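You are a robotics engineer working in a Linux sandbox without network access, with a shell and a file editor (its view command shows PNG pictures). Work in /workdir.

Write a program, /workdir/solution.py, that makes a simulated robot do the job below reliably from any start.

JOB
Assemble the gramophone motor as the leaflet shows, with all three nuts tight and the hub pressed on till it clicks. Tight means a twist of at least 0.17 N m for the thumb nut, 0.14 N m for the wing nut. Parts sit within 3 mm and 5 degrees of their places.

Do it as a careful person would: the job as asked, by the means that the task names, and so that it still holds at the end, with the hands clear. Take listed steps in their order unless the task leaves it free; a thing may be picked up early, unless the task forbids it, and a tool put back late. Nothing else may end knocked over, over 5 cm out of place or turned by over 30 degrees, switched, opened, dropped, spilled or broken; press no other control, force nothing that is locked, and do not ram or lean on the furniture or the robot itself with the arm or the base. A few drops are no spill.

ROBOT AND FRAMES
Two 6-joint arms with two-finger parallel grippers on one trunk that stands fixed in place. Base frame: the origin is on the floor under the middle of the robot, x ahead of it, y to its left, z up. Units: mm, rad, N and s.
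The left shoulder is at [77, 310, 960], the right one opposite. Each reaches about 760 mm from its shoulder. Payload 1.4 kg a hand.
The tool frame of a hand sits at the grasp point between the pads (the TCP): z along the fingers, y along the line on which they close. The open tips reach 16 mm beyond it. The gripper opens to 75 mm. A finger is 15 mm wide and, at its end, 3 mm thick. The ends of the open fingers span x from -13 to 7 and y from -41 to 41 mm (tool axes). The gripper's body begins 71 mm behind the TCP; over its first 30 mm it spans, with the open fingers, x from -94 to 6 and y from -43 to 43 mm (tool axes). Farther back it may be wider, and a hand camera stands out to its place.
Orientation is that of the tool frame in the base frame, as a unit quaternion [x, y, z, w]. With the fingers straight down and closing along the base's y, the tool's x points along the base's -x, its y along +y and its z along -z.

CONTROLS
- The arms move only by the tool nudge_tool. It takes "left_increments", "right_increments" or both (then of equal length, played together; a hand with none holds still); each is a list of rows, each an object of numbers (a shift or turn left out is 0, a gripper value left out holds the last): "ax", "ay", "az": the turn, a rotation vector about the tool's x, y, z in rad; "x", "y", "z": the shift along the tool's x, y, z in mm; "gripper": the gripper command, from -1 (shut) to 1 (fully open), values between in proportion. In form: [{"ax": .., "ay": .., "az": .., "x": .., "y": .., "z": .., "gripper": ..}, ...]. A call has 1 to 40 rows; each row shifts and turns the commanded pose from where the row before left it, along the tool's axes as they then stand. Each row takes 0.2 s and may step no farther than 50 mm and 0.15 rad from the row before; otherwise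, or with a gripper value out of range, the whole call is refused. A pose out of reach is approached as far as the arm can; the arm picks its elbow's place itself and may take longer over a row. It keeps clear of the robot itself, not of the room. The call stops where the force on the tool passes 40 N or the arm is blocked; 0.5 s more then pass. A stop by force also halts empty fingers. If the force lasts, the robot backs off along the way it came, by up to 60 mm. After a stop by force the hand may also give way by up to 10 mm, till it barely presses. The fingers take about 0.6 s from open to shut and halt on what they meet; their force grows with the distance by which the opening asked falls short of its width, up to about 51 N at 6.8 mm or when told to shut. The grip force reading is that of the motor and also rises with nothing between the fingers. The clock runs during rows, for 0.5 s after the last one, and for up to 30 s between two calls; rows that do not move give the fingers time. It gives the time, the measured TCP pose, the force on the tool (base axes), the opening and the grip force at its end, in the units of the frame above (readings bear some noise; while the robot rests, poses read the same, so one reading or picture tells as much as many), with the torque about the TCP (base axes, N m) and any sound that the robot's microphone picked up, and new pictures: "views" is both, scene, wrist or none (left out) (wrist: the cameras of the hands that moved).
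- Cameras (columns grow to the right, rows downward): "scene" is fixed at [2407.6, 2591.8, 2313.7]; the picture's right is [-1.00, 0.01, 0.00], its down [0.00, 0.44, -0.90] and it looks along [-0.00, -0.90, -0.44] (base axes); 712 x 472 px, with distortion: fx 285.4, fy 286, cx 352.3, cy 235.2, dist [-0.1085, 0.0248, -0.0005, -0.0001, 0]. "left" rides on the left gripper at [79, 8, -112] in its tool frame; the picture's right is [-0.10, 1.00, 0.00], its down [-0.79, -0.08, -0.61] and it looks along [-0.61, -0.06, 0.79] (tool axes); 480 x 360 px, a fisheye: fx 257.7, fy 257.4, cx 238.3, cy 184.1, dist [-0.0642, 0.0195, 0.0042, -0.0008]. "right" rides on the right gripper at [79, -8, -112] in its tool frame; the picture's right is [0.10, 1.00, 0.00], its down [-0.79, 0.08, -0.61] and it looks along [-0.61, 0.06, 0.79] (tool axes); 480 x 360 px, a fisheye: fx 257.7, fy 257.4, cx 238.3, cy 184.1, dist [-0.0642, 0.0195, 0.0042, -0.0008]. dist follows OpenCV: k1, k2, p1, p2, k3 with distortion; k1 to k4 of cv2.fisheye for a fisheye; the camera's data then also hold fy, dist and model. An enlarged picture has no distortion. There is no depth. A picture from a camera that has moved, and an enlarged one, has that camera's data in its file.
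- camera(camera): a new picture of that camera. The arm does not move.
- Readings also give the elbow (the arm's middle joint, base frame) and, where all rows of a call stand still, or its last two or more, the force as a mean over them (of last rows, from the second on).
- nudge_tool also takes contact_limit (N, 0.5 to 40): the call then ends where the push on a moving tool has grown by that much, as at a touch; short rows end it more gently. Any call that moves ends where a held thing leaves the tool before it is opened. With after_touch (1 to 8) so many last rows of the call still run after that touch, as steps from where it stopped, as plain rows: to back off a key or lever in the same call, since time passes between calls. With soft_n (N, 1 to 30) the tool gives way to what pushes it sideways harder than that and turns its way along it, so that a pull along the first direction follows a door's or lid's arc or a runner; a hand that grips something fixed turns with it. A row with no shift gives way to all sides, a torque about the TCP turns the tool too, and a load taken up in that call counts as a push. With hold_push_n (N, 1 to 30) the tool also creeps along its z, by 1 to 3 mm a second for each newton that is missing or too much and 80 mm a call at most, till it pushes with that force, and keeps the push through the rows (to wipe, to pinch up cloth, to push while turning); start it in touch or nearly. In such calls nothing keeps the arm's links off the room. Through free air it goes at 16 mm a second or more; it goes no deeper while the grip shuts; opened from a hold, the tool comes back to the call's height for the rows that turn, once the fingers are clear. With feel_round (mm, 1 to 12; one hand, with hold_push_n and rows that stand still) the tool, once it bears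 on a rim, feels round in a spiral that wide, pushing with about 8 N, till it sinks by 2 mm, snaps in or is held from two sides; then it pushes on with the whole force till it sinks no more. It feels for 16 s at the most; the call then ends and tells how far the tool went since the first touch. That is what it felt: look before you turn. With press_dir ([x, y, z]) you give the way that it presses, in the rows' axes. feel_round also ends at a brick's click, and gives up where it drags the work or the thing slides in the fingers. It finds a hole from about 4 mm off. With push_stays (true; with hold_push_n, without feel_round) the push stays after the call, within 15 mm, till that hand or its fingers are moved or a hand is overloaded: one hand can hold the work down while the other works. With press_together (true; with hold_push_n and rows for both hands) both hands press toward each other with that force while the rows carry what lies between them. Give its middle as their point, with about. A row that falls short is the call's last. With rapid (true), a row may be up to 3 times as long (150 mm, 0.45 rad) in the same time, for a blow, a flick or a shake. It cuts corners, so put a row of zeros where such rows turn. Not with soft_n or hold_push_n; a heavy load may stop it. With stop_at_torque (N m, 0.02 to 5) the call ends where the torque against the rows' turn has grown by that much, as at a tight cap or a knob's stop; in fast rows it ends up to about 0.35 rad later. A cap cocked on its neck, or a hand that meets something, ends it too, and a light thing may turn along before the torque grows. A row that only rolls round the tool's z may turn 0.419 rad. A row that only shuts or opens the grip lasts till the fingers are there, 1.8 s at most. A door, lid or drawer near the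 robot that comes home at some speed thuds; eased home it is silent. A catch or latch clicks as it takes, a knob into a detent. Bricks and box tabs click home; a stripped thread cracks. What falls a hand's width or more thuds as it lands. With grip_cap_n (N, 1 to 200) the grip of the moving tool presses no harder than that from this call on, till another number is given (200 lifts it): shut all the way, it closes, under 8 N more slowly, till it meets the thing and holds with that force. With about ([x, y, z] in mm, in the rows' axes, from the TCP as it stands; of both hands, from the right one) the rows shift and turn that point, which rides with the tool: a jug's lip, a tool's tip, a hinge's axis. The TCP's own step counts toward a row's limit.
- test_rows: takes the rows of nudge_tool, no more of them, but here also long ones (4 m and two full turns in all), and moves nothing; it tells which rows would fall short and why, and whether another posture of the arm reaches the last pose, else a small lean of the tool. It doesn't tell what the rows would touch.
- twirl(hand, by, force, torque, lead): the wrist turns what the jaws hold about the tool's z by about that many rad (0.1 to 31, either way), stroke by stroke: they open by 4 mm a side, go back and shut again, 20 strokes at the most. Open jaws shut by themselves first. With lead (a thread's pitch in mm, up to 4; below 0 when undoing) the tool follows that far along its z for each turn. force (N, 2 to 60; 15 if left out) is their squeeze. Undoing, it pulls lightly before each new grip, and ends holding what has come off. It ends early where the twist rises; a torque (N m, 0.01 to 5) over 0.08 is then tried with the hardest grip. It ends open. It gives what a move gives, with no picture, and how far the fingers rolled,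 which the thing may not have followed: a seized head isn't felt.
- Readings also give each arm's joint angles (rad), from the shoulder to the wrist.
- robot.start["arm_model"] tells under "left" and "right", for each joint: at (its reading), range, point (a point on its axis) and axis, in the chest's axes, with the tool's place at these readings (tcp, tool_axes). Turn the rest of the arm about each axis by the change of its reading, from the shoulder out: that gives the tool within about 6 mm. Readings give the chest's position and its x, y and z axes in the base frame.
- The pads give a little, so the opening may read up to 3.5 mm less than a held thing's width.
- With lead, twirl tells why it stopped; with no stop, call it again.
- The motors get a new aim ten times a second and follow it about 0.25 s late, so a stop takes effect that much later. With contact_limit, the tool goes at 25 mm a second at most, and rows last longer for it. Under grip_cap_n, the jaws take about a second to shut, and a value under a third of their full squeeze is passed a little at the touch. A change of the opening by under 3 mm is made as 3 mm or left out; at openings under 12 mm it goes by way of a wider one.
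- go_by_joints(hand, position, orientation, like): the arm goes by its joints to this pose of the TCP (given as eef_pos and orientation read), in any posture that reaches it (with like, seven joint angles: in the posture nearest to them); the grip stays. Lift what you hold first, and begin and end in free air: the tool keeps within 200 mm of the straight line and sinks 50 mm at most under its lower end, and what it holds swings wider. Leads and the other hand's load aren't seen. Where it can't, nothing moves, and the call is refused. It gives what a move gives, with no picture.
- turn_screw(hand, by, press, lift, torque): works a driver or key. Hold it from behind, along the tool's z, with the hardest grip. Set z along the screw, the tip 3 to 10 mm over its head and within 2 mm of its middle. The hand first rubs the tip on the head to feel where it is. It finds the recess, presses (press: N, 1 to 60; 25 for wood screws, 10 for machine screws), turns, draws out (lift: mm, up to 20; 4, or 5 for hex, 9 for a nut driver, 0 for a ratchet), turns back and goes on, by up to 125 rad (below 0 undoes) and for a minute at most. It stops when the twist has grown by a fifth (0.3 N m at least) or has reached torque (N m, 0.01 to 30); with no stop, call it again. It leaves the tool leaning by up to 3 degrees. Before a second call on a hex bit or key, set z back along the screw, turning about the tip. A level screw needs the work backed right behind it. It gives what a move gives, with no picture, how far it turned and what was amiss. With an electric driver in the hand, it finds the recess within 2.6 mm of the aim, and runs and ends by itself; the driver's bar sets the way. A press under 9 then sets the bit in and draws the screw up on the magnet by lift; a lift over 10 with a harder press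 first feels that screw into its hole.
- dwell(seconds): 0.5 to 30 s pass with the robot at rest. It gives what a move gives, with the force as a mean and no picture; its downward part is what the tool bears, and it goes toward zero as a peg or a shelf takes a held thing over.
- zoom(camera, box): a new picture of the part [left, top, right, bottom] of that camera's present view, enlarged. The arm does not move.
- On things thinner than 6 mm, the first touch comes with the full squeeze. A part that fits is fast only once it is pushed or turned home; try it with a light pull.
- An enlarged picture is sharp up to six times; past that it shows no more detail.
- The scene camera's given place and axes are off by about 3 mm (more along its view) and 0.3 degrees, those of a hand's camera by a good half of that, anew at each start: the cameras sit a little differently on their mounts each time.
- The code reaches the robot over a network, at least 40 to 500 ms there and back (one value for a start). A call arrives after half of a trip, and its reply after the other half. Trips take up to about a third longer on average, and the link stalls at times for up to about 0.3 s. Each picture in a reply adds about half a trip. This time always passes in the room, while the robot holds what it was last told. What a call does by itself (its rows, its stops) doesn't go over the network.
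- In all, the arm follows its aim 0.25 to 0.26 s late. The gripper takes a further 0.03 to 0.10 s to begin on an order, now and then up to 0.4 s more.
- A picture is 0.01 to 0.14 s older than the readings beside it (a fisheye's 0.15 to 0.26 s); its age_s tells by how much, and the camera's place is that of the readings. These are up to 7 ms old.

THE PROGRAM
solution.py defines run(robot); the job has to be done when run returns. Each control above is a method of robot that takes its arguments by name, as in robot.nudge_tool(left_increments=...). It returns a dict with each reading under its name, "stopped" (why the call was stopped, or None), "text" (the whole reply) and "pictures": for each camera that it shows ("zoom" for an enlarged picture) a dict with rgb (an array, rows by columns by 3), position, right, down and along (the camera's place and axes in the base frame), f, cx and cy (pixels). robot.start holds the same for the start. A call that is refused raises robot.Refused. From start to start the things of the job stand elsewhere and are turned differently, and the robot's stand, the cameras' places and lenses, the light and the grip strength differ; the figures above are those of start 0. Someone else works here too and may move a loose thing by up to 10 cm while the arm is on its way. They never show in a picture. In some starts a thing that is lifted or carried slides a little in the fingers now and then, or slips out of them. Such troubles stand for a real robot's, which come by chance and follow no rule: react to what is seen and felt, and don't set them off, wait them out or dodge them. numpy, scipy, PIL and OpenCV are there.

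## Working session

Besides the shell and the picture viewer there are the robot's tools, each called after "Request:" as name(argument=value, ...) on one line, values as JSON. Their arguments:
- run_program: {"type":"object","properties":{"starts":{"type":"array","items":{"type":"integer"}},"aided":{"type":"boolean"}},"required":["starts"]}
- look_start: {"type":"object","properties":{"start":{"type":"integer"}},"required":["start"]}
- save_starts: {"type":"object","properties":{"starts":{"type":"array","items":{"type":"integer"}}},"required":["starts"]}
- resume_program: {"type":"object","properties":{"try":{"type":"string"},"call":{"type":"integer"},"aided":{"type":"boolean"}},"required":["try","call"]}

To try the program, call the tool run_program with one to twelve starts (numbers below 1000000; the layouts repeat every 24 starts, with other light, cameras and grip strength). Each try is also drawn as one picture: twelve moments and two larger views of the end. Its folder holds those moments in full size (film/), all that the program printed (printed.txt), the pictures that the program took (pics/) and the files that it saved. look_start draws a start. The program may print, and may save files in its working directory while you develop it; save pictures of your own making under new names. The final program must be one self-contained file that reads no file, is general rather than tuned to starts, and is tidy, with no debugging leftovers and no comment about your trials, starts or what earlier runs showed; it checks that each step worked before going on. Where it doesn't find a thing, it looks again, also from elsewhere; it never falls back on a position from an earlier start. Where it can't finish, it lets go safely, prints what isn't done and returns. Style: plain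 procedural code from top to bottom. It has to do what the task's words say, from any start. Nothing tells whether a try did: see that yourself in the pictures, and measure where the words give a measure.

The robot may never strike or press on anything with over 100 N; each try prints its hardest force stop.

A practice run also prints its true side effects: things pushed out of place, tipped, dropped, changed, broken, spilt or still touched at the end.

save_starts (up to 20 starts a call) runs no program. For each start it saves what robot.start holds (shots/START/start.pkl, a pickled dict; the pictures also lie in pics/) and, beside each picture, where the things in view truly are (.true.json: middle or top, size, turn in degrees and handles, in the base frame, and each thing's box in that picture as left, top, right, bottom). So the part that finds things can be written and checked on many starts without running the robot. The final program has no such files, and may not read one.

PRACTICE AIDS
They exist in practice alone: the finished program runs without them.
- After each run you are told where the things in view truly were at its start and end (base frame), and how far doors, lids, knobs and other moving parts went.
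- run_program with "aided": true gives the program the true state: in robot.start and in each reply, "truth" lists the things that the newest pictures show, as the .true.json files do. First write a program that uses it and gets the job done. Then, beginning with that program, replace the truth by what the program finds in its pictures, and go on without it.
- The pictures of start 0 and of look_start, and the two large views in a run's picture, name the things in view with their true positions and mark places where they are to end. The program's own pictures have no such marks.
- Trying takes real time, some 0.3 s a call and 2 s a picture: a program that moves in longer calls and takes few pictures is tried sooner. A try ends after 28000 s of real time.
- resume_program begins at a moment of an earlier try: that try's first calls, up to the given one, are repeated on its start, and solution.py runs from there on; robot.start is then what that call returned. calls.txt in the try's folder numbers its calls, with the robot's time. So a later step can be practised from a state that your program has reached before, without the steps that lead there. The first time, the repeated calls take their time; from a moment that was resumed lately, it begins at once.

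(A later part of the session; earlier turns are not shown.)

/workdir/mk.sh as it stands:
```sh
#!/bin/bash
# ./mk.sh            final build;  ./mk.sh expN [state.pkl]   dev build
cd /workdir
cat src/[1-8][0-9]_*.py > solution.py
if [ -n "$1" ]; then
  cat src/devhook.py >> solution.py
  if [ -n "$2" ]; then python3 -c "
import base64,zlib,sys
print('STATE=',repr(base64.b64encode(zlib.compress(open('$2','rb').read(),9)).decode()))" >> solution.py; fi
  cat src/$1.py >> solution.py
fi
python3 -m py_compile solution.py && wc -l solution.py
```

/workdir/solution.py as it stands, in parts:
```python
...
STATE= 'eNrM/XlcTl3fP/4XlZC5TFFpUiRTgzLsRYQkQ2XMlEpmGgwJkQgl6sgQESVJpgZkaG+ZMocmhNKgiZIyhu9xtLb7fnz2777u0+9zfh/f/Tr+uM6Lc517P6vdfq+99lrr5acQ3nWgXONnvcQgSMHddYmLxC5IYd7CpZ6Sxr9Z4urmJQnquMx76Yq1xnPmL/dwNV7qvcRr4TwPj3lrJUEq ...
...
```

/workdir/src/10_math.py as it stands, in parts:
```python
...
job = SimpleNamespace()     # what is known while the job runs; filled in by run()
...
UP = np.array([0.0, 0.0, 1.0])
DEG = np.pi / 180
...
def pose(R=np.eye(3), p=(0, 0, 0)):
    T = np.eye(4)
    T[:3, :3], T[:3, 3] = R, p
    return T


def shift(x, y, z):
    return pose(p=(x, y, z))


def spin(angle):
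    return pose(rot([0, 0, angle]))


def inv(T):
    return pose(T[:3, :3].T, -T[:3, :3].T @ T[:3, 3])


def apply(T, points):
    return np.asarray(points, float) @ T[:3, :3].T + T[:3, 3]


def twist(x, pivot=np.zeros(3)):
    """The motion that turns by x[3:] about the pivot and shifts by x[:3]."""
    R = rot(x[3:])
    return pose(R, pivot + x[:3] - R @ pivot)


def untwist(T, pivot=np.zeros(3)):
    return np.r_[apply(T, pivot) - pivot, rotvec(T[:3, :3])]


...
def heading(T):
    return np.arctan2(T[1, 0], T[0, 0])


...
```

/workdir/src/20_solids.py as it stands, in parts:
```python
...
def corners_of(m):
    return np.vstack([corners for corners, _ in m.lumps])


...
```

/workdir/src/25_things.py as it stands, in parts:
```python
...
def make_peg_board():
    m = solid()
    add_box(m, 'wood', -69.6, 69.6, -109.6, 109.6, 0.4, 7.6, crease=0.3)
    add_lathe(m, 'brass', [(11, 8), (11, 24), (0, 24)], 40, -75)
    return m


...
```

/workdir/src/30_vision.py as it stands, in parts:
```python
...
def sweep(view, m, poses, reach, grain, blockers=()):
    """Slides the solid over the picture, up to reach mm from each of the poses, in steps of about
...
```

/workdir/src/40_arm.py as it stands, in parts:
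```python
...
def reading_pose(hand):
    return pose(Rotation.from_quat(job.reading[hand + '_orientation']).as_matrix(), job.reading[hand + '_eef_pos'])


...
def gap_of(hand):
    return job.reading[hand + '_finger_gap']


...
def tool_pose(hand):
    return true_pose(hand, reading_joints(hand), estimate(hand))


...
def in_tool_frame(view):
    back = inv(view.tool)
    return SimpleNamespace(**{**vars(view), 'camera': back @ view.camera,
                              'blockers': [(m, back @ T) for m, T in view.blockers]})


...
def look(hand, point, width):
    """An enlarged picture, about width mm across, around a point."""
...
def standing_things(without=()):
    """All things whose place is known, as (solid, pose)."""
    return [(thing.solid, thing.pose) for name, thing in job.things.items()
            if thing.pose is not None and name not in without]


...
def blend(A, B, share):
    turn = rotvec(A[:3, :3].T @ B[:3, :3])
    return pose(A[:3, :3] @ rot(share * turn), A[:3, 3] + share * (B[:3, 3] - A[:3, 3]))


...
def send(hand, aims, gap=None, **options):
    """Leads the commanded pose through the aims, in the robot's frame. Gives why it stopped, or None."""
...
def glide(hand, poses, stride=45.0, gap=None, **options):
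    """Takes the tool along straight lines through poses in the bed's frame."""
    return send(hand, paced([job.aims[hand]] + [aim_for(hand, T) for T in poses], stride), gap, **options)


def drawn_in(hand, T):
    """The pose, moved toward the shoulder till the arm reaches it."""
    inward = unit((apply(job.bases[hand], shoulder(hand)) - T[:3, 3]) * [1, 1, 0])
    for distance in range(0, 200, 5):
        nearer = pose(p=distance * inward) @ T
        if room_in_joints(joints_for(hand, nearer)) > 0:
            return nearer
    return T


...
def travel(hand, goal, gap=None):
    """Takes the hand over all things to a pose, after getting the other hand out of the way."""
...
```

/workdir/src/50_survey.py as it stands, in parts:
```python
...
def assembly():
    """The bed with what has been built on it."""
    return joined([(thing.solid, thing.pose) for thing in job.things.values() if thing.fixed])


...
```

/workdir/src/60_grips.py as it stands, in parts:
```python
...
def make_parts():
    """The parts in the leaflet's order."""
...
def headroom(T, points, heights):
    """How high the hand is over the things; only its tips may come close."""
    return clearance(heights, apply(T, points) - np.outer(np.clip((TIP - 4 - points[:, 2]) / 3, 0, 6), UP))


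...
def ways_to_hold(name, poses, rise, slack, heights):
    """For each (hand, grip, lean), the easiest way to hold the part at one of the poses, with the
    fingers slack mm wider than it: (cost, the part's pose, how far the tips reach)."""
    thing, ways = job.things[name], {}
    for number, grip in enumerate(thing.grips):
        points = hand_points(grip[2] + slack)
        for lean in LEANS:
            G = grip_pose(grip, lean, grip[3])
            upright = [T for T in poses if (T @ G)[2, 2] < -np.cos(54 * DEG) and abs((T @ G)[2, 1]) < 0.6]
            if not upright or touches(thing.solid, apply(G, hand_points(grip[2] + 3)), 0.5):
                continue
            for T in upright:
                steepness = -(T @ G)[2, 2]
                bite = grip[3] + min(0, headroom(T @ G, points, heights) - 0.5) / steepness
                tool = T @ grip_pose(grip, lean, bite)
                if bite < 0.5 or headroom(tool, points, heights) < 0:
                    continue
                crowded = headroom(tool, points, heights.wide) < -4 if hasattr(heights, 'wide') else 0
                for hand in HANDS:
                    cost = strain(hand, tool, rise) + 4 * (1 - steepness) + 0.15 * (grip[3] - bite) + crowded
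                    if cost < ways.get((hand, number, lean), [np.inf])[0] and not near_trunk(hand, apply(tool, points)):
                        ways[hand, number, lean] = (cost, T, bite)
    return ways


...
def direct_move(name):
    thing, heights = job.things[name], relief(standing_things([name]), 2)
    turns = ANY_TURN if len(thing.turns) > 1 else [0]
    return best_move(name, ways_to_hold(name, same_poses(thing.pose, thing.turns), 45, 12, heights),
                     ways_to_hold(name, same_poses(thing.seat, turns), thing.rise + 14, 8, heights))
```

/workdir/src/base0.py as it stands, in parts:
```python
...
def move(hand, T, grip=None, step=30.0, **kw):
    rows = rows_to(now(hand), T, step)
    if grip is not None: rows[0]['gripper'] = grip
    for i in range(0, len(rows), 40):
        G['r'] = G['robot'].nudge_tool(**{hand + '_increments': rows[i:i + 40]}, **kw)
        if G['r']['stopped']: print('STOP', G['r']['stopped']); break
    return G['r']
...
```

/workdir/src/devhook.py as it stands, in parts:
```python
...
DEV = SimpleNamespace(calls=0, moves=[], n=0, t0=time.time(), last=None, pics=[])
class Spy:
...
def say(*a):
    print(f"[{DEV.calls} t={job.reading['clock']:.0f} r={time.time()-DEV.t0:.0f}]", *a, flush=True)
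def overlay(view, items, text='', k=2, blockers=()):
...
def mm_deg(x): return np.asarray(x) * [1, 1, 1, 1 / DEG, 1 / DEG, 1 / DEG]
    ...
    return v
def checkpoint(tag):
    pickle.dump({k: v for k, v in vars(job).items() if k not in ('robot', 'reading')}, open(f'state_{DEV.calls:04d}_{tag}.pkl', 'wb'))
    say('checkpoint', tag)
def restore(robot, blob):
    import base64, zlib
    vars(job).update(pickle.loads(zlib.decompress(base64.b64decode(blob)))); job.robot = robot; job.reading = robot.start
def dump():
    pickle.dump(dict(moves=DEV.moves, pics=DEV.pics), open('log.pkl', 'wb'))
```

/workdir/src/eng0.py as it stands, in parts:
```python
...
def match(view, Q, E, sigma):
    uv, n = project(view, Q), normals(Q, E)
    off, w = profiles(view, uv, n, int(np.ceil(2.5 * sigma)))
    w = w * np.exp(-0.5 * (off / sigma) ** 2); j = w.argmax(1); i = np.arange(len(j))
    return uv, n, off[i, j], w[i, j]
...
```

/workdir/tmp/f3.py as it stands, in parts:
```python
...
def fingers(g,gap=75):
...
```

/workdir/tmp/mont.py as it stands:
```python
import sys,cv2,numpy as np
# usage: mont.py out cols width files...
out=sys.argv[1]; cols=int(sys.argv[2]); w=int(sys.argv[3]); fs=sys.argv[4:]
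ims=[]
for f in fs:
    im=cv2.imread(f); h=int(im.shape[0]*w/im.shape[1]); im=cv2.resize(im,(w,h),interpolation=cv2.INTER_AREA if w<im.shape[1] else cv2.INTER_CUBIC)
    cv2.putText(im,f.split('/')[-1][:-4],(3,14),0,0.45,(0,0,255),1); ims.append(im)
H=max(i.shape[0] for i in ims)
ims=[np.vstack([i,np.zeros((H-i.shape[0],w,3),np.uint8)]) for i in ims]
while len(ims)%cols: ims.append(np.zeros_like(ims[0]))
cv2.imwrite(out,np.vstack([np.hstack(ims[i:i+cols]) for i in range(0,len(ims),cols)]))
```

```bash
cd /workdir && head -12 runs/012_start1/printed.txt; python3 tmp/mont.py tmp/a.png 4 400 runs/012_start1/ov_*.jpg
```

```text
[2 t=68 r=5] ov 1 0.6979442295917265 [ 0.93  1.97  1.15  0.24 -0.03 -0.05]
[2 t=68 r=6] move right 0.7374025152330207 7.499999999999999 -0.04804010477007783 29.999999999999996
[4 t=70 r=10] ov 2 refit 0.8223442578734121 [-0.45 -0.36 -0.44  0.03  0.12  0.  ]
[5 t=73 r=12] down err [ 0.96  0.54  2.29 -0.07 -0.27 -0.03] aim-read [-0.91 -0.19 -2.28] F [-0.1  0.2  0.5] gap 40.0 0.0
[6 t=73 r=13] ov 3 refit 0.7554231185545692 [ 0.17 -0.82  0.37  0.03  0.35  0.  ]
[7 t=75 r=15] steer err [ 1.04  0.47  1.48 -0.11 -0.67 -0.09] aim-read [-1.32 -0.25 -2.23] F [ 3.1 -0.3  0.2] gap 40.0 0.2
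[8 t=76 r=19] shut err [-0.15 -0.03 -0.5  -0.28 -0.22 -0.11] aim-read [-0.82 -0.15 -1.03] F [-1.1 -0.8  0.4] gap 15.0 54.4
[9 t=78 r=28] lift err [-1.92  0.69 38.42 -0.29  0.41  0.  ] aim-read [ 1.75 -0.32  6.52] F [ 0.6  0.1 -1.3] gap 15.0 55.0
[10 t=78 r=29] ov 4 inhand 0.7531366530918798 [-1.83  0.48  1.88  0.57  0.75 -0.09] foot [ 4.77  0.26 48.91]
[11 t=81 r=34] hover err [ 0.63  0.27  6.53 -0.29  0.53 -0.24] aim-read [-0.57 -0.78  3.01] F [4.9 1.8 0.8] gap 15.0 55.0
[12 t=81 r=35] ov 5 inhand 0.645708925865695 [-0.23  0.07  0.27  0.1   0.13 -0.01] foot [ 4.65  0.24 49.17]
[13 t=81 r=37] ov 6 bed 0.6998738533582706 [ 0.46  0.51 -0.15  0.21 -0.13  0.01] sd [0.26 0.22 0.51]
```

View /workdir/tmp/a.png

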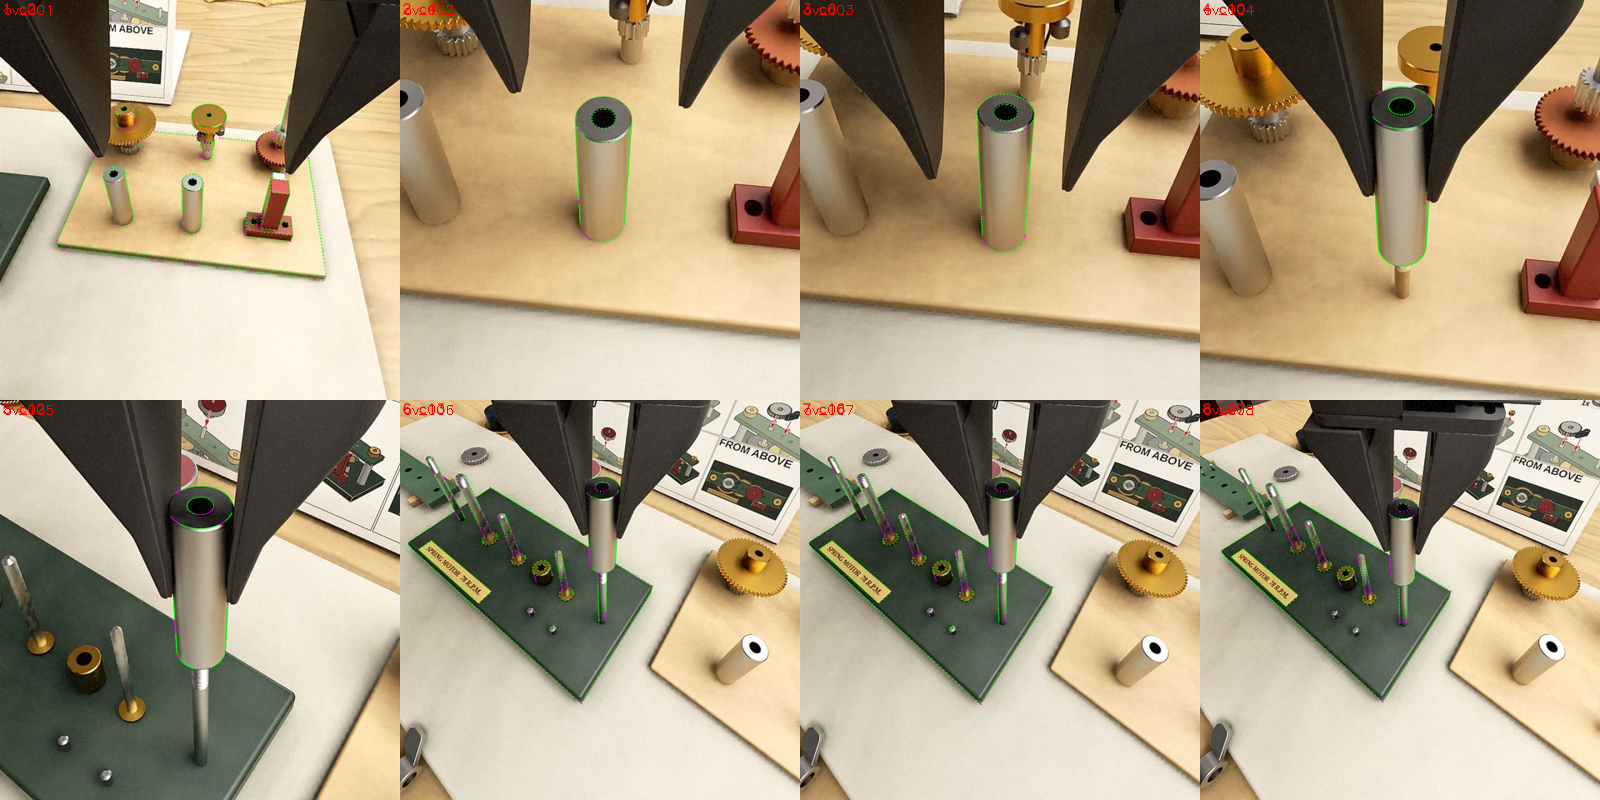

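```bash
cd /workdir && sed -n '36,42p;52,56p' runs/012_start1/calls.txt | cut -c1-150; ls runs/012_start1/*.pkl; cat > src/exp7.py <<'E'
def F(h): return np.array(job.reading[h+'_ft_force'])
def rep(h,tag,goal):
    say(tag,'err',mm_deg(untwist(tool_pose(h)@inv(goal),goal[:3,3])),'aim-read',(job.aims[h][:3,3]-reading_pose(h)[:3,3]),'F',F(h),'gap',gap_of(h),job.reading[h+'_gripper_force'])
def steer(h,goal,gain=(0.7,0.7,0.5),step=(0,0,0),rows=1,**o):
    miss=untwist(goal@inv(tool_pose(h)),tool_pose(h)[:3,3])*np.r_[gain,0.5,0.5,0.5]+np.r_[step,0,0,0]
    R=job.bases[h][:3,:3].T; A=job.aims[h]
    B=twist(np.r_[R@miss[:3],R@miss[3:]],A[:3,3])@A
    return send(h,[blend(A,B,(i+1)/rows) for i in range(rows)],**o)
def txt():
    import re
    say('TEXT',[l for l in job.reading['text'].split('\n') if not re.match(r'(left|right|chest|clock)',l)])
def run(robot):
    restore(Spy(robot), STATE)
    try:
        h='right'; g0=job.goal; goal=shift(0,3,0)@g0
        for i in range(8):
            steer(h,goal,gain=(0.6,0.6,0),step=(0,0,-2.5)); rep(h,f'step{i}',g0)
        txt(); say([k for k in job.reading])
        glide(h,[shift(0,0,5)@goal],stride=5); steer(h,shift(0,0,4)@goal); rep(h,'up',g0)
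        glide(h,[shift(0,0,-15)@goal],stride=3,contact_limit=8); rep(h,'contact',g0); txt()
        send(h,[job.aims[h]]); rep(h,'still',g0)
        steer(h,goal,gain=(0,0,0),step=(0,0,5)); rep(h,'up5',g0)
        steer(h,shift(0,0,2)@goal); rep(h,'steer',g0)
        d=tool_pose(h)[:3,:3].T@[0,0,-1]
        job.reading=job.robot.nudge_tool(right_increments=[{}]*3,hold_push_n=6,feel_round=4,press_dir=[float(x) for x in d]); rep(h,'feel',g0); txt()
        job.aims[h]=reading_pose(h); send(h,[job.aims[h]]); rep(h,'still',g0)
    finally:
        dump()
E
./mk.sh exp7 runs/012_start1/state_0016_hover.pkl
```

```text
36 60.0 s zoom
37 62.8 s nudge_tool
38 63.2 s zoom
39 67.6 s nudge_tool
40 68.0 s zoom
41 70.5 s nudge_tool
42 70.8 s zoom
52 83.4 s nudge_tool
53 84.5 s nudge_tool
54 84.8 s zoom
55 86.1 s nudge_tool
56 87.3 s nudge_tool
runs/012_start1/log.pkl
runs/012_start1/state_0016_hover.pkl
1247 solution.py
```

```bash
cd /workdir && python3 - <<'E'
import pickle
s=open('src/devhook.py').read()
s=s.replace("def checkpoint(tag):\n","def checkpoint(tag):\n    job.dev_calls = DEV.calls\n")
s=s.replace("job.robot = robot; job.reading = robot.start","job.robot = robot; job.reading = robot.start; DEV.calls = job.dev_calls")
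open('src/devhook.py','w').write(s)
for f,n in (('runs/009_start1/state_0038_cal.pkl',38),('runs/009_start18/state_0038_cal.pkl',38),('runs/012_start1/state_0016_hover.pkl',54)):
    d=pickle.load(open(f,'rb')); d['dev_calls']=n; pickle.dump(d,open(f,'wb'))
E
./mk.sh exp7 runs/012_start1/state_0016_hover.pkl
```

```text
1248 solution.py
```

Request:
resume_program(try="012_start1", call=54)

```text
start 1: the program ran to its end; ended at 116 s after 16 calls; force stops 0; side effects: gm pillar1 is still touched; picture: runs/013_start1/film.png
truly, at the start (base frame, mm): spring barrel middle [664.0, 239.0, 756.0], turned 113.0 degrees; second wheel middle [570.0, -220.0, 788.0], turned -90.0 degrees; turntable spindle middle [570.0, -370.0, 805.0], turned -90.0 degrees; governor middle [570.0, -300.0, 789.0], turned -90.0 degrees; speed brake middle [497.0, -360.0, 790.0], turned -90.0 degrees; pillar middle [490.0, -235.0, 791.0], turned -90.0 degrees; pillar middle [490.0, -295.0, 791.0], turned -90.0 degrees; motor bridge middle [475.0, 233.0, 771.0], turned -90.0 degrees; pawl middle [361.0, 141.0, 757.0], turned 121.0 degrees; ratchet wheel middle [558.0, 176.0, 756.0], turned 27.0 degrees; thumb nut middle [344.0, -198.0, 759.0], turned -60.0 degrees; thumb nut middle [367.0, 208.0, 759.0], turned -106.0 degrees; wing nut middle [314.0, -77.0, 750.0], turned -179.0 degrees; turntable hub middle [615.0, 6.0, 768.0], turned -164.0 degrees; bridge rest middle [475.0, 233.0, 757.0], turned -90.0 degrees; peg board middle [530.0, -295.0, 767.0], turned -90.0 degrees
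truly, at the end (base frame, mm): spring barrel middle [664.0, 239.0, 756.0], turned 113.0 degrees; second wheel middle [570.0, -220.0, 788.0], turned -90.0 degrees; turntable spindle middle [570.0, -370.0, 805.0], turned -90.0 degrees; governor middle [570.0, -300.0, 789.0], turned -90.0 degrees; speed brake middle [497.0, -360.0, 790.0], turned -90.0 degrees; pillar middle [490.0, -235.0, 791.0], turned -90.0 degrees; pillar middle [465.0, -135.0, 804.0], turned -61.0 degrees; motor bridge middle [475.0, 233.0, 771.0], turned -90.0 degrees; pawl middle [361.0, 141.0, 757.0], turned 121.0 degrees; ratchet wheel middle [558.0, 176.0, 756.0], turned 27.0 degrees; thumb nut middle [344.0, -198.0, 759.0], turned -60.0 degrees; thumb nut middle [367.0, 208.0, 759.0], turned -106.0 degrees; wing nut middle [314.0, -77.0, 750.0], turned -179.0 degrees; turntable hub middle [615.0, 6.0, 768.0], turned -164.0 degrees; motor bed middle [465.0, -35.0, 804.0], turned -90.0 degrees; repair board middle [475.0, -35.0, 746.0], turned -90.0 degrees
] step0 err [ 0.65  0.52  5.75 -0.14 -0.11 -0.06] aim-read [0.29 1.66 2.46] F [ 0.  -0.6 -0.9] gap 15.0 54.8
[56 t=87 r=42] step1 err [ 0.13  2.32  4.72 -0.1  -0.15  0.  ] aim-read [-0.55  1.34  0.37] F [-0.1  0.  -1.3] gap 15.0 54.9
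[57 t=88 r=44] step2 err [ 0.22  2.34  0.94 -0.08 -0.2   0.  ] aim-read [-0.38  1.44  1.67] F [0.4 0.7 0.2] gap 15.0 55.1
[58 t=89 r=47] step3 err [ 0.31  0.62 -0.81 -0.07 -0.08 -0.16] aim-read [-0.56  3.23  0.87] F [3.9 1.2 0.4] gap 15.0 55.3
[59 t=90 r=53] step4 err [-0.03  1.96 -1.32 -0.19 -0.18 -0.13] aim-read [-0.49  3.35 -0.83] F [-0.3 -1.5  0.4] gap 15.0 55.2
[60 t=91 r=58] step5 err [ 0.03  2.86 -2.59 -0.32 -0.35 -0.22] aim-read [-0.43  3.47 -1.63] F [ 0.3 -1.5 -0.9] gap 15.0 55.0
[61 t=92 r=64] step6 err [-0.29  1.84 -5.85 -0.31 -0.23  0.03] aim-read [-0.4   3.65 -1.53] F [4.2 0.9 1. ] gap 15.0 54.9
[62 t=93 r=68] step7 err [-0.2   1.87 -7.87 -0.28 -0.28  0.03] aim-read [-0.08  4.23 -1.54] F [-0.2 -0.8  0.6] gap 15.0 55.2
[62 t=93 r=68] TEXT ['head pan, tilt: [0.072, 0.998]']
[62 t=93 r=68] ['stopped', 'text', 'clock', 'left_eef_pos', 'left_orientation', 'left_ft_force', 'left_wrist_torque', 'left_finger_gap', 'left_gripper_force', 'left_joint angles', 'left_elbow', 'right_eef_pos', 'right_orientation', 'right_ft_force', 'right_wrist_torque', 'right_finger_gap', 'right_gripper_force', 'right_joint angles', 'right_elbow', "right joints allow a turn about the tool's z of", 'chest position', 'chest axes', 'head pan, tilt', 'pictures']
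[64 t=96 r=77] up err [-0.44  1.47  2.32 -0.5  -0.06  0.01] aim-read [0.74 2.44 3.3 ] F [-0.1  0.3 -1.6] gap 15.0 54.6
[65 t=98 r=83] contact err [  0.53   1.3  -14.91  -0.34  -0.43  -0.05] aim-read [-0.19  1.96 -0.02] F [ 0.   0.3 -0.3] gap 15.0 54.9
[65 t=98 r=83] TEXT ['head pan, tilt: [0.072, 0.998]']
[66 t=100 r=88] still err [  0.53   1.3  -14.91  -0.34  -0.43  -0.05] aim-read [-0.19  1.96 -0.12] F [ 0.7 -0.1  0.3] gap 15.0 55.5
[67 t=101 r=93] up5 err [  0.52   0.72 -13.05  -0.41   0.03  -0.15] aim-read [-0.38  2.07  3.18] F [-2.1 -0.8 -1.4] gap 15.0 54.5
[68 t=102 r=99] steer err [-0.2   1.48 -9.01 -0.46  0.2  -0.14] aim-read [0.03 2.69 6.41] F [ 0.1 -0.5 -2. ] gap 15.0 55.4
[69 t=114 r=159] feel err [  0.9    1.89 -81.76  -0.28  -0.29   0.03] aim-read [-0.27  2.19 79.61] F [-0.3 -1.5  0.6] gap 15.0 54.9
[69 t=114 r=159] TEXT ['head pan, tilt: [0.072, 0.998]']
[70 t=116 r=163] still err [  0.9    1.89 -81.76  -0.28  -0.29   0.03] aim-read [0. 0. 0.] F [-0.2  0.   0.3] gap 15.0 55.4
```

```bash
cd /workdir
python3 - <<'E'
s=open('/workdir/src/40_arm.py').read()
s=s.replace('''def drawn_in(hand, T):''','''def miss_of(hand, goal):
    """The shift and the turn that would take the tool to the goal."""
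    T = tool_pose(hand)
    return untwist(goal @ inv(T), T[:3, 3])


def steer(hand, goal, drop=0.0, stride=4.0, gain=0.65, **options):
    """Makes up for most of the way that the tool lies off the goal, and lowers it by drop on top."""
    R, A = job.bases[hand][:3, :3].T, job.aims[hand]
    step = gain * miss_of(hand, goal) - np.r_[drop * UP, 0, 0, 0]
    B = twist(np.r_[R @ step[:3], R @ step[3:]], A[:3, 3]) @ A
    count = int(np.ceil(np.linalg.norm(step[:3]) / stride + np.linalg.norm(step[3:]) / 0.1))
    return send(hand, [blend(A, B, share) for share in np.arange(1, count + 1) / count], **options)


def level_with(hand, goal):
    """The goal at the tool's present height."""
    return shift(0, 0, -miss_of(hand, goal)[2]) @ goal


def set_gap(hand, gap, **options):
    send(hand, [job.aims[hand]], gap, **options)


def drawn_in(hand, T):''')
open('/workdir/src/40_arm.py','w').write(s)
s=open('/workdir/src/60_grips.py').read()
s=s.replace("                crowded = headroom(tool, points, heights.wide) < -4 if hasattr(heights, 'wide') else 0\n","").replace(" + crowded","")
open('/workdir/src/60_grips.py','w').write(s)
E
cat > src/70_handling.py <<'E'
# ---------------------------------------------------------------- looking at parts

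def middle_of(m, T):
    corners = corners_of(m)
    return apply(T, (corners.min(0) + corners.max(0)) / 2)


def size_of(m):
    return np.linalg.norm(np.ptp(corners_of(m), axis=0))


def blockers_of(name):
    return standing_things([name, 'surroundings'])


def refit(hand, name, reach):
    """Looks at a part that lies within reach mm of where it was seen. Tells whether it is there."""
    thing, blockers = job.things[name], blockers_of(name)
    view = look(hand, middle_of(thing.solid, thing.pose), size_of(thing.solid) + 2 * reach + 15)
    guess = sweep(view, thing.solid, [thing.pose], reach, 0.5, blockers)[0]
    result = fit([view], thing.solid, guess, (3, 3, 1.5, 0.01, 0.01, 0.05), blockers=blockers, search=2, prior=thing.pose)
    if result.score > 0.4:
        thing.pose = result.pose
    return result.score > 0.4


def refit_held():
    """Measures how the part sits in the fingers. Tells whether it was seen there."""
    held = job.held
    m = job.things[held.name].solid
    view = in_tool_frame(look(held.hand, middle_of(m, tool_pose(held.hand) @ held.pose), size_of(m) + 25))
    result = fit([view], m, held.pose, (3, 0.7, 3, 0.01, 0.1, 0.02), pivot=held.pivot, search=2.5)
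    if result.score > 0.4:
        held.pose = result.pose
    return result.score > 0.4


def bed_offset(hand, point):
    """Where the bed truly lies in the frame that the readings give, as seen around a point."""
    view = look(hand, point * [0.8, 0.7, 0.6], 220)
    held = [] if job.held is None else [(job.things[job.held.name].solid, view.tool @ job.held.pose)]
    result = fit([view], assembly(), np.eye(4), (3, 3, 3, 0.01, 0.01, 0.01), pivot=point, blockers=held, search=2.5)
    return result.pose if result.score > 0.35 else np.eye(4)


# ---------------------------------------------------------------- taking and putting

def holds(hand, width):
    return -5 < gap_of(hand) - width < 3


def take(name, move):
    """Grips the part and lifts it. Tells whether that worked."""
    thing, hand = job.things[name], move.hand
    thing.pose = move.start
    travel(hand, shift(0, 0, 45) @ thing.pose @ move.grip, gap=move.width + 20)
    if not refit(hand, name, 6):
        return False
    glide(hand, [shift(0, 0, 5) @ thing.pose @ move.grip], stride=14, gap=move.width + 14)
    if not refit(hand, name, 3):
        return False
    for _ in range(4):
        steer(hand, thing.pose @ move.grip, gain=0.8)
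        if (abs(miss_of(hand, thing.pose @ move.grip)[:3]) < (1.5, 1.5, 1)).all():
            break
    set_gap(hand, 0)
    grasp = tool_pose(hand)
    job.held = SimpleNamespace(hand=hand, name=name, pose=inv(grasp) @ thing.pose, width=move.width,
                               pivot=np.array([0, 0, 10.0]))
    thing.pose = None
    glide(hand, [shift(0, 0, 45) @ grasp], stride=7)
    return holds(hand, move.width)


def put(name, seat):
    """Threads the held part onto its post and lowers it to its seat."""
    thing, held, hand = job.things[name], job.held, job.held.hand
    travel(hand, shift(0, 0, thing.rise + 10) @ seat @ inv(held.pose))
    refit_held()
    goal = bed_offset(hand, seat[:3, 3] + thing.rise * UP) @ seat @ inv(held.pose)
    for height in (6, 3):
        steer(hand, shift(0, 0, thing.rise + height) @ goal)
    for _ in range(5):
        steer(hand, level_with(hand, goal), drop=min(4, thing.rise))
        if -miss_of(hand, goal)[2] < thing.rise - 6:
            break
    else:
        return False
    steer(hand, level_with(hand, goal), drop=-miss_of(hand, goal)[2] - 1, stride=6, contact_limit=20)
    for _ in range(4):
        if miss_of(hand, goal)[2] > -0.5:
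            break
        steer(hand, level_with(hand, goal), drop=2.5)
    return miss_of(hand, goal)[2] > -3


def let_go(T):
    """Opens the fingers just enough, and lifts the hand off the part, which is left at T."""
    held, job.held = job.held, None
    job.things[held.name].pose = T
    set_gap(held.hand, held.width + 9)
    glide(held.hand, [shift(0, 0, 45) @ tool_pose(held.hand)], stride=10)
E
cat >> src/devhook.py <<'E'
def F(h): return np.array(job.reading[h+'_ft_force'])
def wrapfn(name, after):
    g = globals()
    if name not in g: return
    f = g[name]
    def w(*a, **k):
        r = f(*a, **k); after(r, *a, **k); return r
    g[name] = w
def _after_steer(r, h, goal, drop=0.0, **k):
    say(f'  steer drop {drop:.1f} miss', mm_deg(miss_of(h, goal)).round(1), f'z {tool_pose(h)[2,3]:.1f} lag', (job.aims[h][:3,3]-reading_pose(h)[:3,3]).round(1), 'F', F(h), 'gap', gap_of(h))
wrapfn('steer', _after_steer)
_fit = fit
def fit(views, m, T, *a, **k):
    r = _fit(views, m, T, *a, **k); DEV.fit = (views[0], m, k.get('prior') if k.get('prior') is not None else T, r, k.get('blockers', ())); return r
def _show(tag):
    def after(res, *a, **k):
        v, m, T, r, bl = DEV.fit
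        n = overlay(v, [(m, r.pose)], tag + ' ' + ' '.join(x for x in a if isinstance(x, str)), blockers=bl)
        DEV.pics[-1].update(tag=tag, args=[x for x in a if isinstance(x, str)], fit=r.pose, held=job.held and (job.held.name, job.held.pose), ov=n)
        say(f'ov{n}', tag, *[x for x in a if isinstance(x, str)], f'score {r.score:.2f}/{r.total:.0f} moved', mm_deg(untwist(r.pose @ inv(T), r.pivot)).round(1))
    return after
for _n in ('refit', 'refit_held', 'bed_offset'): wrapfn(_n, _show(_n))
E
cat > src/exp8.py <<'E'
PEGS={'left pillar':(-40,60),'right pillar':(-40,0),'second wheel':(40,75),'governor':(40,-5),'spindle':(40,-75),'brake':(-35,-65)}
def run(robot):
    restore(Spy(robot), STATE)
    try:
        job.things.update(make_parts()); P=shift(65,-260,0); O=np.array([465,-35,752])
        job.things['peg board']=SimpleNamespace(solid=make_peg_board(),pose=P,fixed=False)
        for n,p in PEGS.items(): job.things[n].pose=P@shift(*p,8)
        for n,p in {'barrel':(664,239,740),'bridge':(475,233,762),'left thumb nut':(367,208,752),'right thumb nut':(344,-198,752),'ratchet':(558,176,752),'hub':(615,6,752)}.items(): job.things[n].pose=pose(p=p-O)
        for n in list(make_parts())[:8]:
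            th=job.things[n]; mv=direct_move(n)
            if mv is None: say('NO MOVE',n); break
            say('=====',n,mv.hand,'cost %.2f lean %.0f'%(mv.cost,mv.lean/DEG),'yaw',round(heading(mv.start)/DEG),round(heading(mv.goal)/DEG))
            if not take(n,mv): say('take failed',gap_of(mv.hand)); break
            if not put(n,mv.goal): say('put failed'); break
            let_go(mv.goal); refit(mv.hand,n,3); th.pose=mv.goal; th.fixed=True; checkpoint(n.replace(' ','_'))
    finally:
        dump()
E
cat > tmp/plan1.py <<'E'
exec(open('/workdir/tmp/dev.py').read())
vars(job).update(pickle.load(open('/workdir/runs/009_start1/state_0038_cal.pkl','rb')))
PEGS={'left pillar':(-40,60),'right pillar':(-40,0),'second wheel':(40,75),'governor':(40,-5),'spindle':(40,-75),'brake':(-35,-65)}
job.things.update(make_parts()); P=shift(65,-260,0); O=np.array([465,-35,752])
job.things['peg board']=SimpleNamespace(solid=make_peg_board(),pose=P,fixed=False)
for n,p in PEGS.items(): job.things[n].pose=P@shift(*p,8)
for n,p in {'barrel':(664,239,740),'bridge':(475,233,762),'left thumb nut':(367,208,752),'right thumb nut':(344,-198,752),'ratchet':(558,176,752),'hub':(615,6,752),'pawl':(361,141,752),'wing nut':(365,-35,752)}.items(): job.things[n].pose=pose(p=p-O)
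job.things['pawl'].pose=job.things['pawl'].pose@spin(31*DEG)
for n in make_parts():
    t=time.time(); mv=direct_move(n); th=job.things[n]
    print(n,mv and (mv.hand,round(mv.cost,2),round(mv.lean/DEG),round(heading(mv.start)/DEG),round(heading(mv.goal)/DEG),mv.grip[:3,3]),round(time.time()-t,1))
    th.pose=th.seat; th.fixed=True
E
python3 tmp/plan1.py
```

```text
barrel ('left', np.float64(2.72), 38, -15, -90, array([-3.65,  0.  , 24.76])) 0.4
spindle ('right', np.float64(1.23), 22, 0, 30, array([-0.77,  0.  , 75.85])) 0.7
second wheel ('right', np.float64(1.31), 22, 15, 60, array([-3.44,  0.  , 58.31])) 0.5
governor ('right', np.float64(1.22), 15, 0, 60, array([-1.81,  0.  , 60.76])) 0.5
brake ('right', np.float64(1.93), 30, 0, 0, array([-2.96,  0.  , 51.99])) 0.3
left pillar ('right', np.float64(1.7), 30, 15, 30, array([-1.  ,  0.  , 47.73])) 0.6
right pillar ('right', np.float64(0.76), 7, 0, 0, array([-0.26,  0.  , 47.98])) 0.6
bridge ('left', np.float64(2.29), 22, 0, 0, array([ 0.  ,  3.44, 12.31])) 0.3
left thumb nut ('left', np.float64(0.75), 15, -15, -30, array([-2.59,  0.  , 18.66])) 0.7
right thumb nut ('right', np.float64(0.54), 7, 30, 30, array([-1.31,  0.  , 18.91])) 0.6
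pawl ('left', np.float64(1.94), 0, 31, 167, array([ 7.5,  0. , 17. ])) 0.3
ratchet ('left', np.float64(1.6), 15, -15, -60, array([-3.35,  0.  , 17.51])) 0.3
wing nut ('left', np.float64(1.2), 15, 0, -30, array([-1.81,  0.  , 21.76])) 0.5
hub ('left', np.float64(3.02), 45, -45, -45, array([-6.36,  0.  , 23.36])) 0.3
```

```bash
cd /workdir && ./mk.sh exp8 runs/009_start1/state_0038_cal.pkl
```

```text
1384 solution.py
```

Request:
resume_program(try="009_start1", call=38)

```text
start 1: the program ran to its end; ended at 99 s after 18 calls; force stops 0; side effects: gm barrel is still touched; picture: runs/014_start1/film.png
truly, at the start (base frame, mm): spring barrel middle [664.0, 239.0, 756.0], turned 113.0 degrees; second wheel middle [570.0, -220.0, 788.0], turned -90.0 degrees; turntable spindle middle [570.0, -370.0, 805.0], turned -90.0 degrees; governor middle [570.0, -300.0, 789.0], turned -90.0 degrees; speed brake middle [497.0, -360.0, 790.0], turned -90.0 degrees; pillar middle [490.0, -235.0, 791.0], turned -90.0 degrees; pillar middle [490.0, -295.0, 791.0], turned -90.0 degrees; motor bridge middle [475.0, 233.0, 771.0], turned -90.0 degrees; pawl middle [361.0, 141.0, 757.0], turned 121.0 degrees; ratchet wheel middle [558.0, 176.0, 756.0], turned 27.0 degrees; thumb nut middle [344.0, -198.0, 759.0], turned -60.0 degrees; thumb nut middle [367.0, 208.0, 759.0], turned -106.0 degrees; wing nut middle [314.0, -77.0, 750.0], turned -179.0 degrees; turntable hub middle [615.0, 6.0, 768.0], turned -164.0 degrees; bridge rest middle [475.0, 233.0, 757.0], turned -90.0 degrees; peg board middle [530.0, -295.0, 767.0], turned -90.0 degrees
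truly, at the end (base frame, mm): spring barrel middle [485.0, 34.0, 871.0], turned 41.0 degrees; second wheel middle [570.0, -220.0, 788.0], turned -90.0 degrees; turntable spindle middle [570.0, -370.0, 805.0], turned -90.0 degrees; governor middle [570.0, -300.0, 789.0], turned -90.0 degrees; speed brake middle [497.0, -360.0, 790.0], turned -90.0 degrees; pillar middle [490.0, -235.0, 791.0], turned -90.0 degrees; pillar middle [490.0, -295.0, 791.0], turned -90.0 degrees; motor bridge middle [475.0, 233.0, 771.0], turned -90.0 degrees; pawl middle [361.0, 141.0, 757.0], turned 121.0 degrees; ratchet wheel middle [558.0, 176.0, 756.0], turned 27.0 degrees; thumb nut middle [344.0, -198.0, 759.0], turned -60.0 degrees; thumb nut middle [367.0, 208.0, 759.0], turned -106.0 degrees; wing nut middle [314.0, -77.0, 750.0], turned -179.0 degrees; turntable hub middle [615.0, 6.0, 768.0], turned -164.0 degrees; motor bed middle [465.0, -36.0, 804.0], turned -90.0 degrees; repair board middle [475.0, -35.0, 746.0], turned -90.0 degrees
[38 t=63 r=1] ===== barrel left cost 2.72 lean 38 yaw -15 -90
[41 t=71 r=10] ov1 refit left barrel score 0.52/770 moved [ 1.  -0.1  3.3  0.3 -0.5 -0.8]
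[43 t=74 r=13] ov2 refit left barrel score 0.49/765 moved [-0.2  0.7  0.5 -0.2  0.7 -0. ]
[44 t=76 r=14]   steer drop 0.0 miss [ 0.1  0.1 -0.8 -0.   0.1 -0.1] z 17.4 lag [-0.9  1.7 -3.6] F [-3.5  0.1  0.1] gap 72.0
[48 t=83 r=35] ov3 refit_held score 0.47/728 moved [ 0.2 -0.2 -0.9 -0.  -1.   0.2]
[49 t=83 r=39] ov4 bed_offset left score 0.69/430 moved [-2.3  1.7  2.3 -0.1  0.5 -0.6]
[50 t=86 r=52]   steer drop 0.0 miss [-20.2 -23.5   6.3  -3.9   3.6  -2.6] z 132.1 lag [-31.6 -40.3  13.4] F [11.2  5.9 -0.4] gap 57.0
[51 t=88 r=64]   steer drop 0.0 miss [-19.4 -22.7   3.4  -4.    3.5  -2.8] z 132.0 lag [-43.7 -54.6  15.9] F [ 7.7 10.3 -0.9] gap 57.0
[52 t=91 r=75]   steer drop 4.0 miss [-18.1 -21.6   0.5  -4.    3.3  -2.7] z 131.5 lag [-55.8 -68.   12.6] F [ 8.5 13.4  2.1] gap 57.0
[53 t=93 r=86]   steer drop 4.0 miss [-17.9 -20.4   0.5  -3.4   3.3  -2.8] z 130.9 lag [-66.6 -80.8   9.4] F [ 6.  17.2  2.9] gap 57.0
[54 t=95 r=97]   steer drop 4.0 miss [-16.8 -18.4  -0.1  -3.    3.1  -2.9] z 131.0 lag [-77.8 -92.5   6.2] F [ 6.6 21.4  5.9] gap 57.0
[55 t=97 r=109]   steer drop 4.0 miss [-15.   -4.9   2.1  -0.1   2.8  -1.5] z 128.9 lag [-86.7 -90.2   4.2] F [13.1 22.   7.1] gap 55.8
[56 t=98 r=118]   steer drop 4.0 miss [-13.7  -3.7   0.4  -0.    2.6  -1.2] z 128.5 lag [-96.  -93.    0.9] F [10.1 22.8 10.1] gap 55.8
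[56 t=98 r=118] put failed
```

```bash
cd /workdir && python3 tmp/mont.py tmp/a.png 4 400 runs/014_start1/ov_*.jpg; python3 - <<'E'
exec(open('/workdir/tmp/dev.py').read())
L=pickle.load(open('/workdir/runs/014_start1/log.pkl','rb'))
for m in L['moves']:
    r=m['rep']; rows=m['args'].get('left_increments',[])
    print(m['call'],len(rows),r['clock'],r['left_eef_pos'],r['left_ft_force'],r['left_joint angles'],r['stopped'],[l for l in r['text'].split('\n') if ':' not in l or l.split(':')[0] not in r])
E
```

```text
39 0 67.8 [258.4, 415.5, 997.2] [1.5, 0.2, -0.5] [-0.454, -0.002, 0.0, 1.761, 1.393, 1.564, -0.417] None []
40 13 71.3 [660.8, 236.8, 810.4] [-1.3, 0.0, 1.6] [0.08, 1.073, 0.0, 0.962, 0.476, 1.452, -0.101] None []
42 4 73.5 [662.9, 237.8, 772.3] [1.6, -0.2, 1.1] [0.077, 1.138, 0.0, 0.995, 0.374, 1.445, -0.112] None []
44 2 75.5 [661.6, 240.0, 764.5] [-3.5, 0.1, 0.1] [0.072, 1.157, 0.0, 0.984, 0.379, 1.442, -0.113] None []
45 1 77.3 [662.5, 240.1, 764.3] [-0.2, 0.1, 0.6] [0.073, 1.155, 0.0, 0.991, 0.367, 1.443, -0.113] None []
46 8 79.7 [644.4, 242.4, 779.7] [-8.1, 0.8, -3.6] [0.072, 1.122, 0.0, 0.956, 0.522, 1.447, -0.115] None []
47 13 83.1 [482.7, 45.5, 882.6] [8.1, 3.7, -0.2] [0.442, 0.703, 0.0, 1.292, 0.819, 1.063, -0.949] None []
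50 7 86.5 [481.5, 44.1, 882.9] [11.2, 5.9, -0.4] [0.449, 0.702, 0.0, 1.292, 0.822, 1.072, -0.963] None []
51 6 88.5 [480.5, 43.1, 882.9] [7.7, 10.3, -0.9] [0.452, 0.702, 0.0, 1.292, 0.822, 1.075, -0.956] None []
52 6 90.6 [479.8, 41.9, 882.6] [8.5, 13.4, 2.1] [0.454, 0.703, 0.0, 1.292, 0.824, 1.072, -0.956] None []
53 6 92.6 [478.7, 40.6, 882.1] [6.0, 17.2, 2.9] [0.454, 0.7, 0.0, 1.302, 0.81, 1.065, -0.951] None []
54 6 94.7 [478.1, 39.2, 881.6] [6.6, 21.4, 5.9] [0.456, 0.698, 0.0, 1.307, 0.803, 1.058, -0.944] None []
55 5 96.7 [475.9, 25.0, 879.9] [13.1, 22.0, 7.1] [0.466, 0.709, 0.0, 1.311, 0.768, 1.009, -0.941] None []
56 4 98.3 [475.4, 24.6, 879.4] [10.1, 22.8, 10.1] [0.468, 0.71, 0.0, 1.311, 0.77, 1.005, -0.944] None []
```

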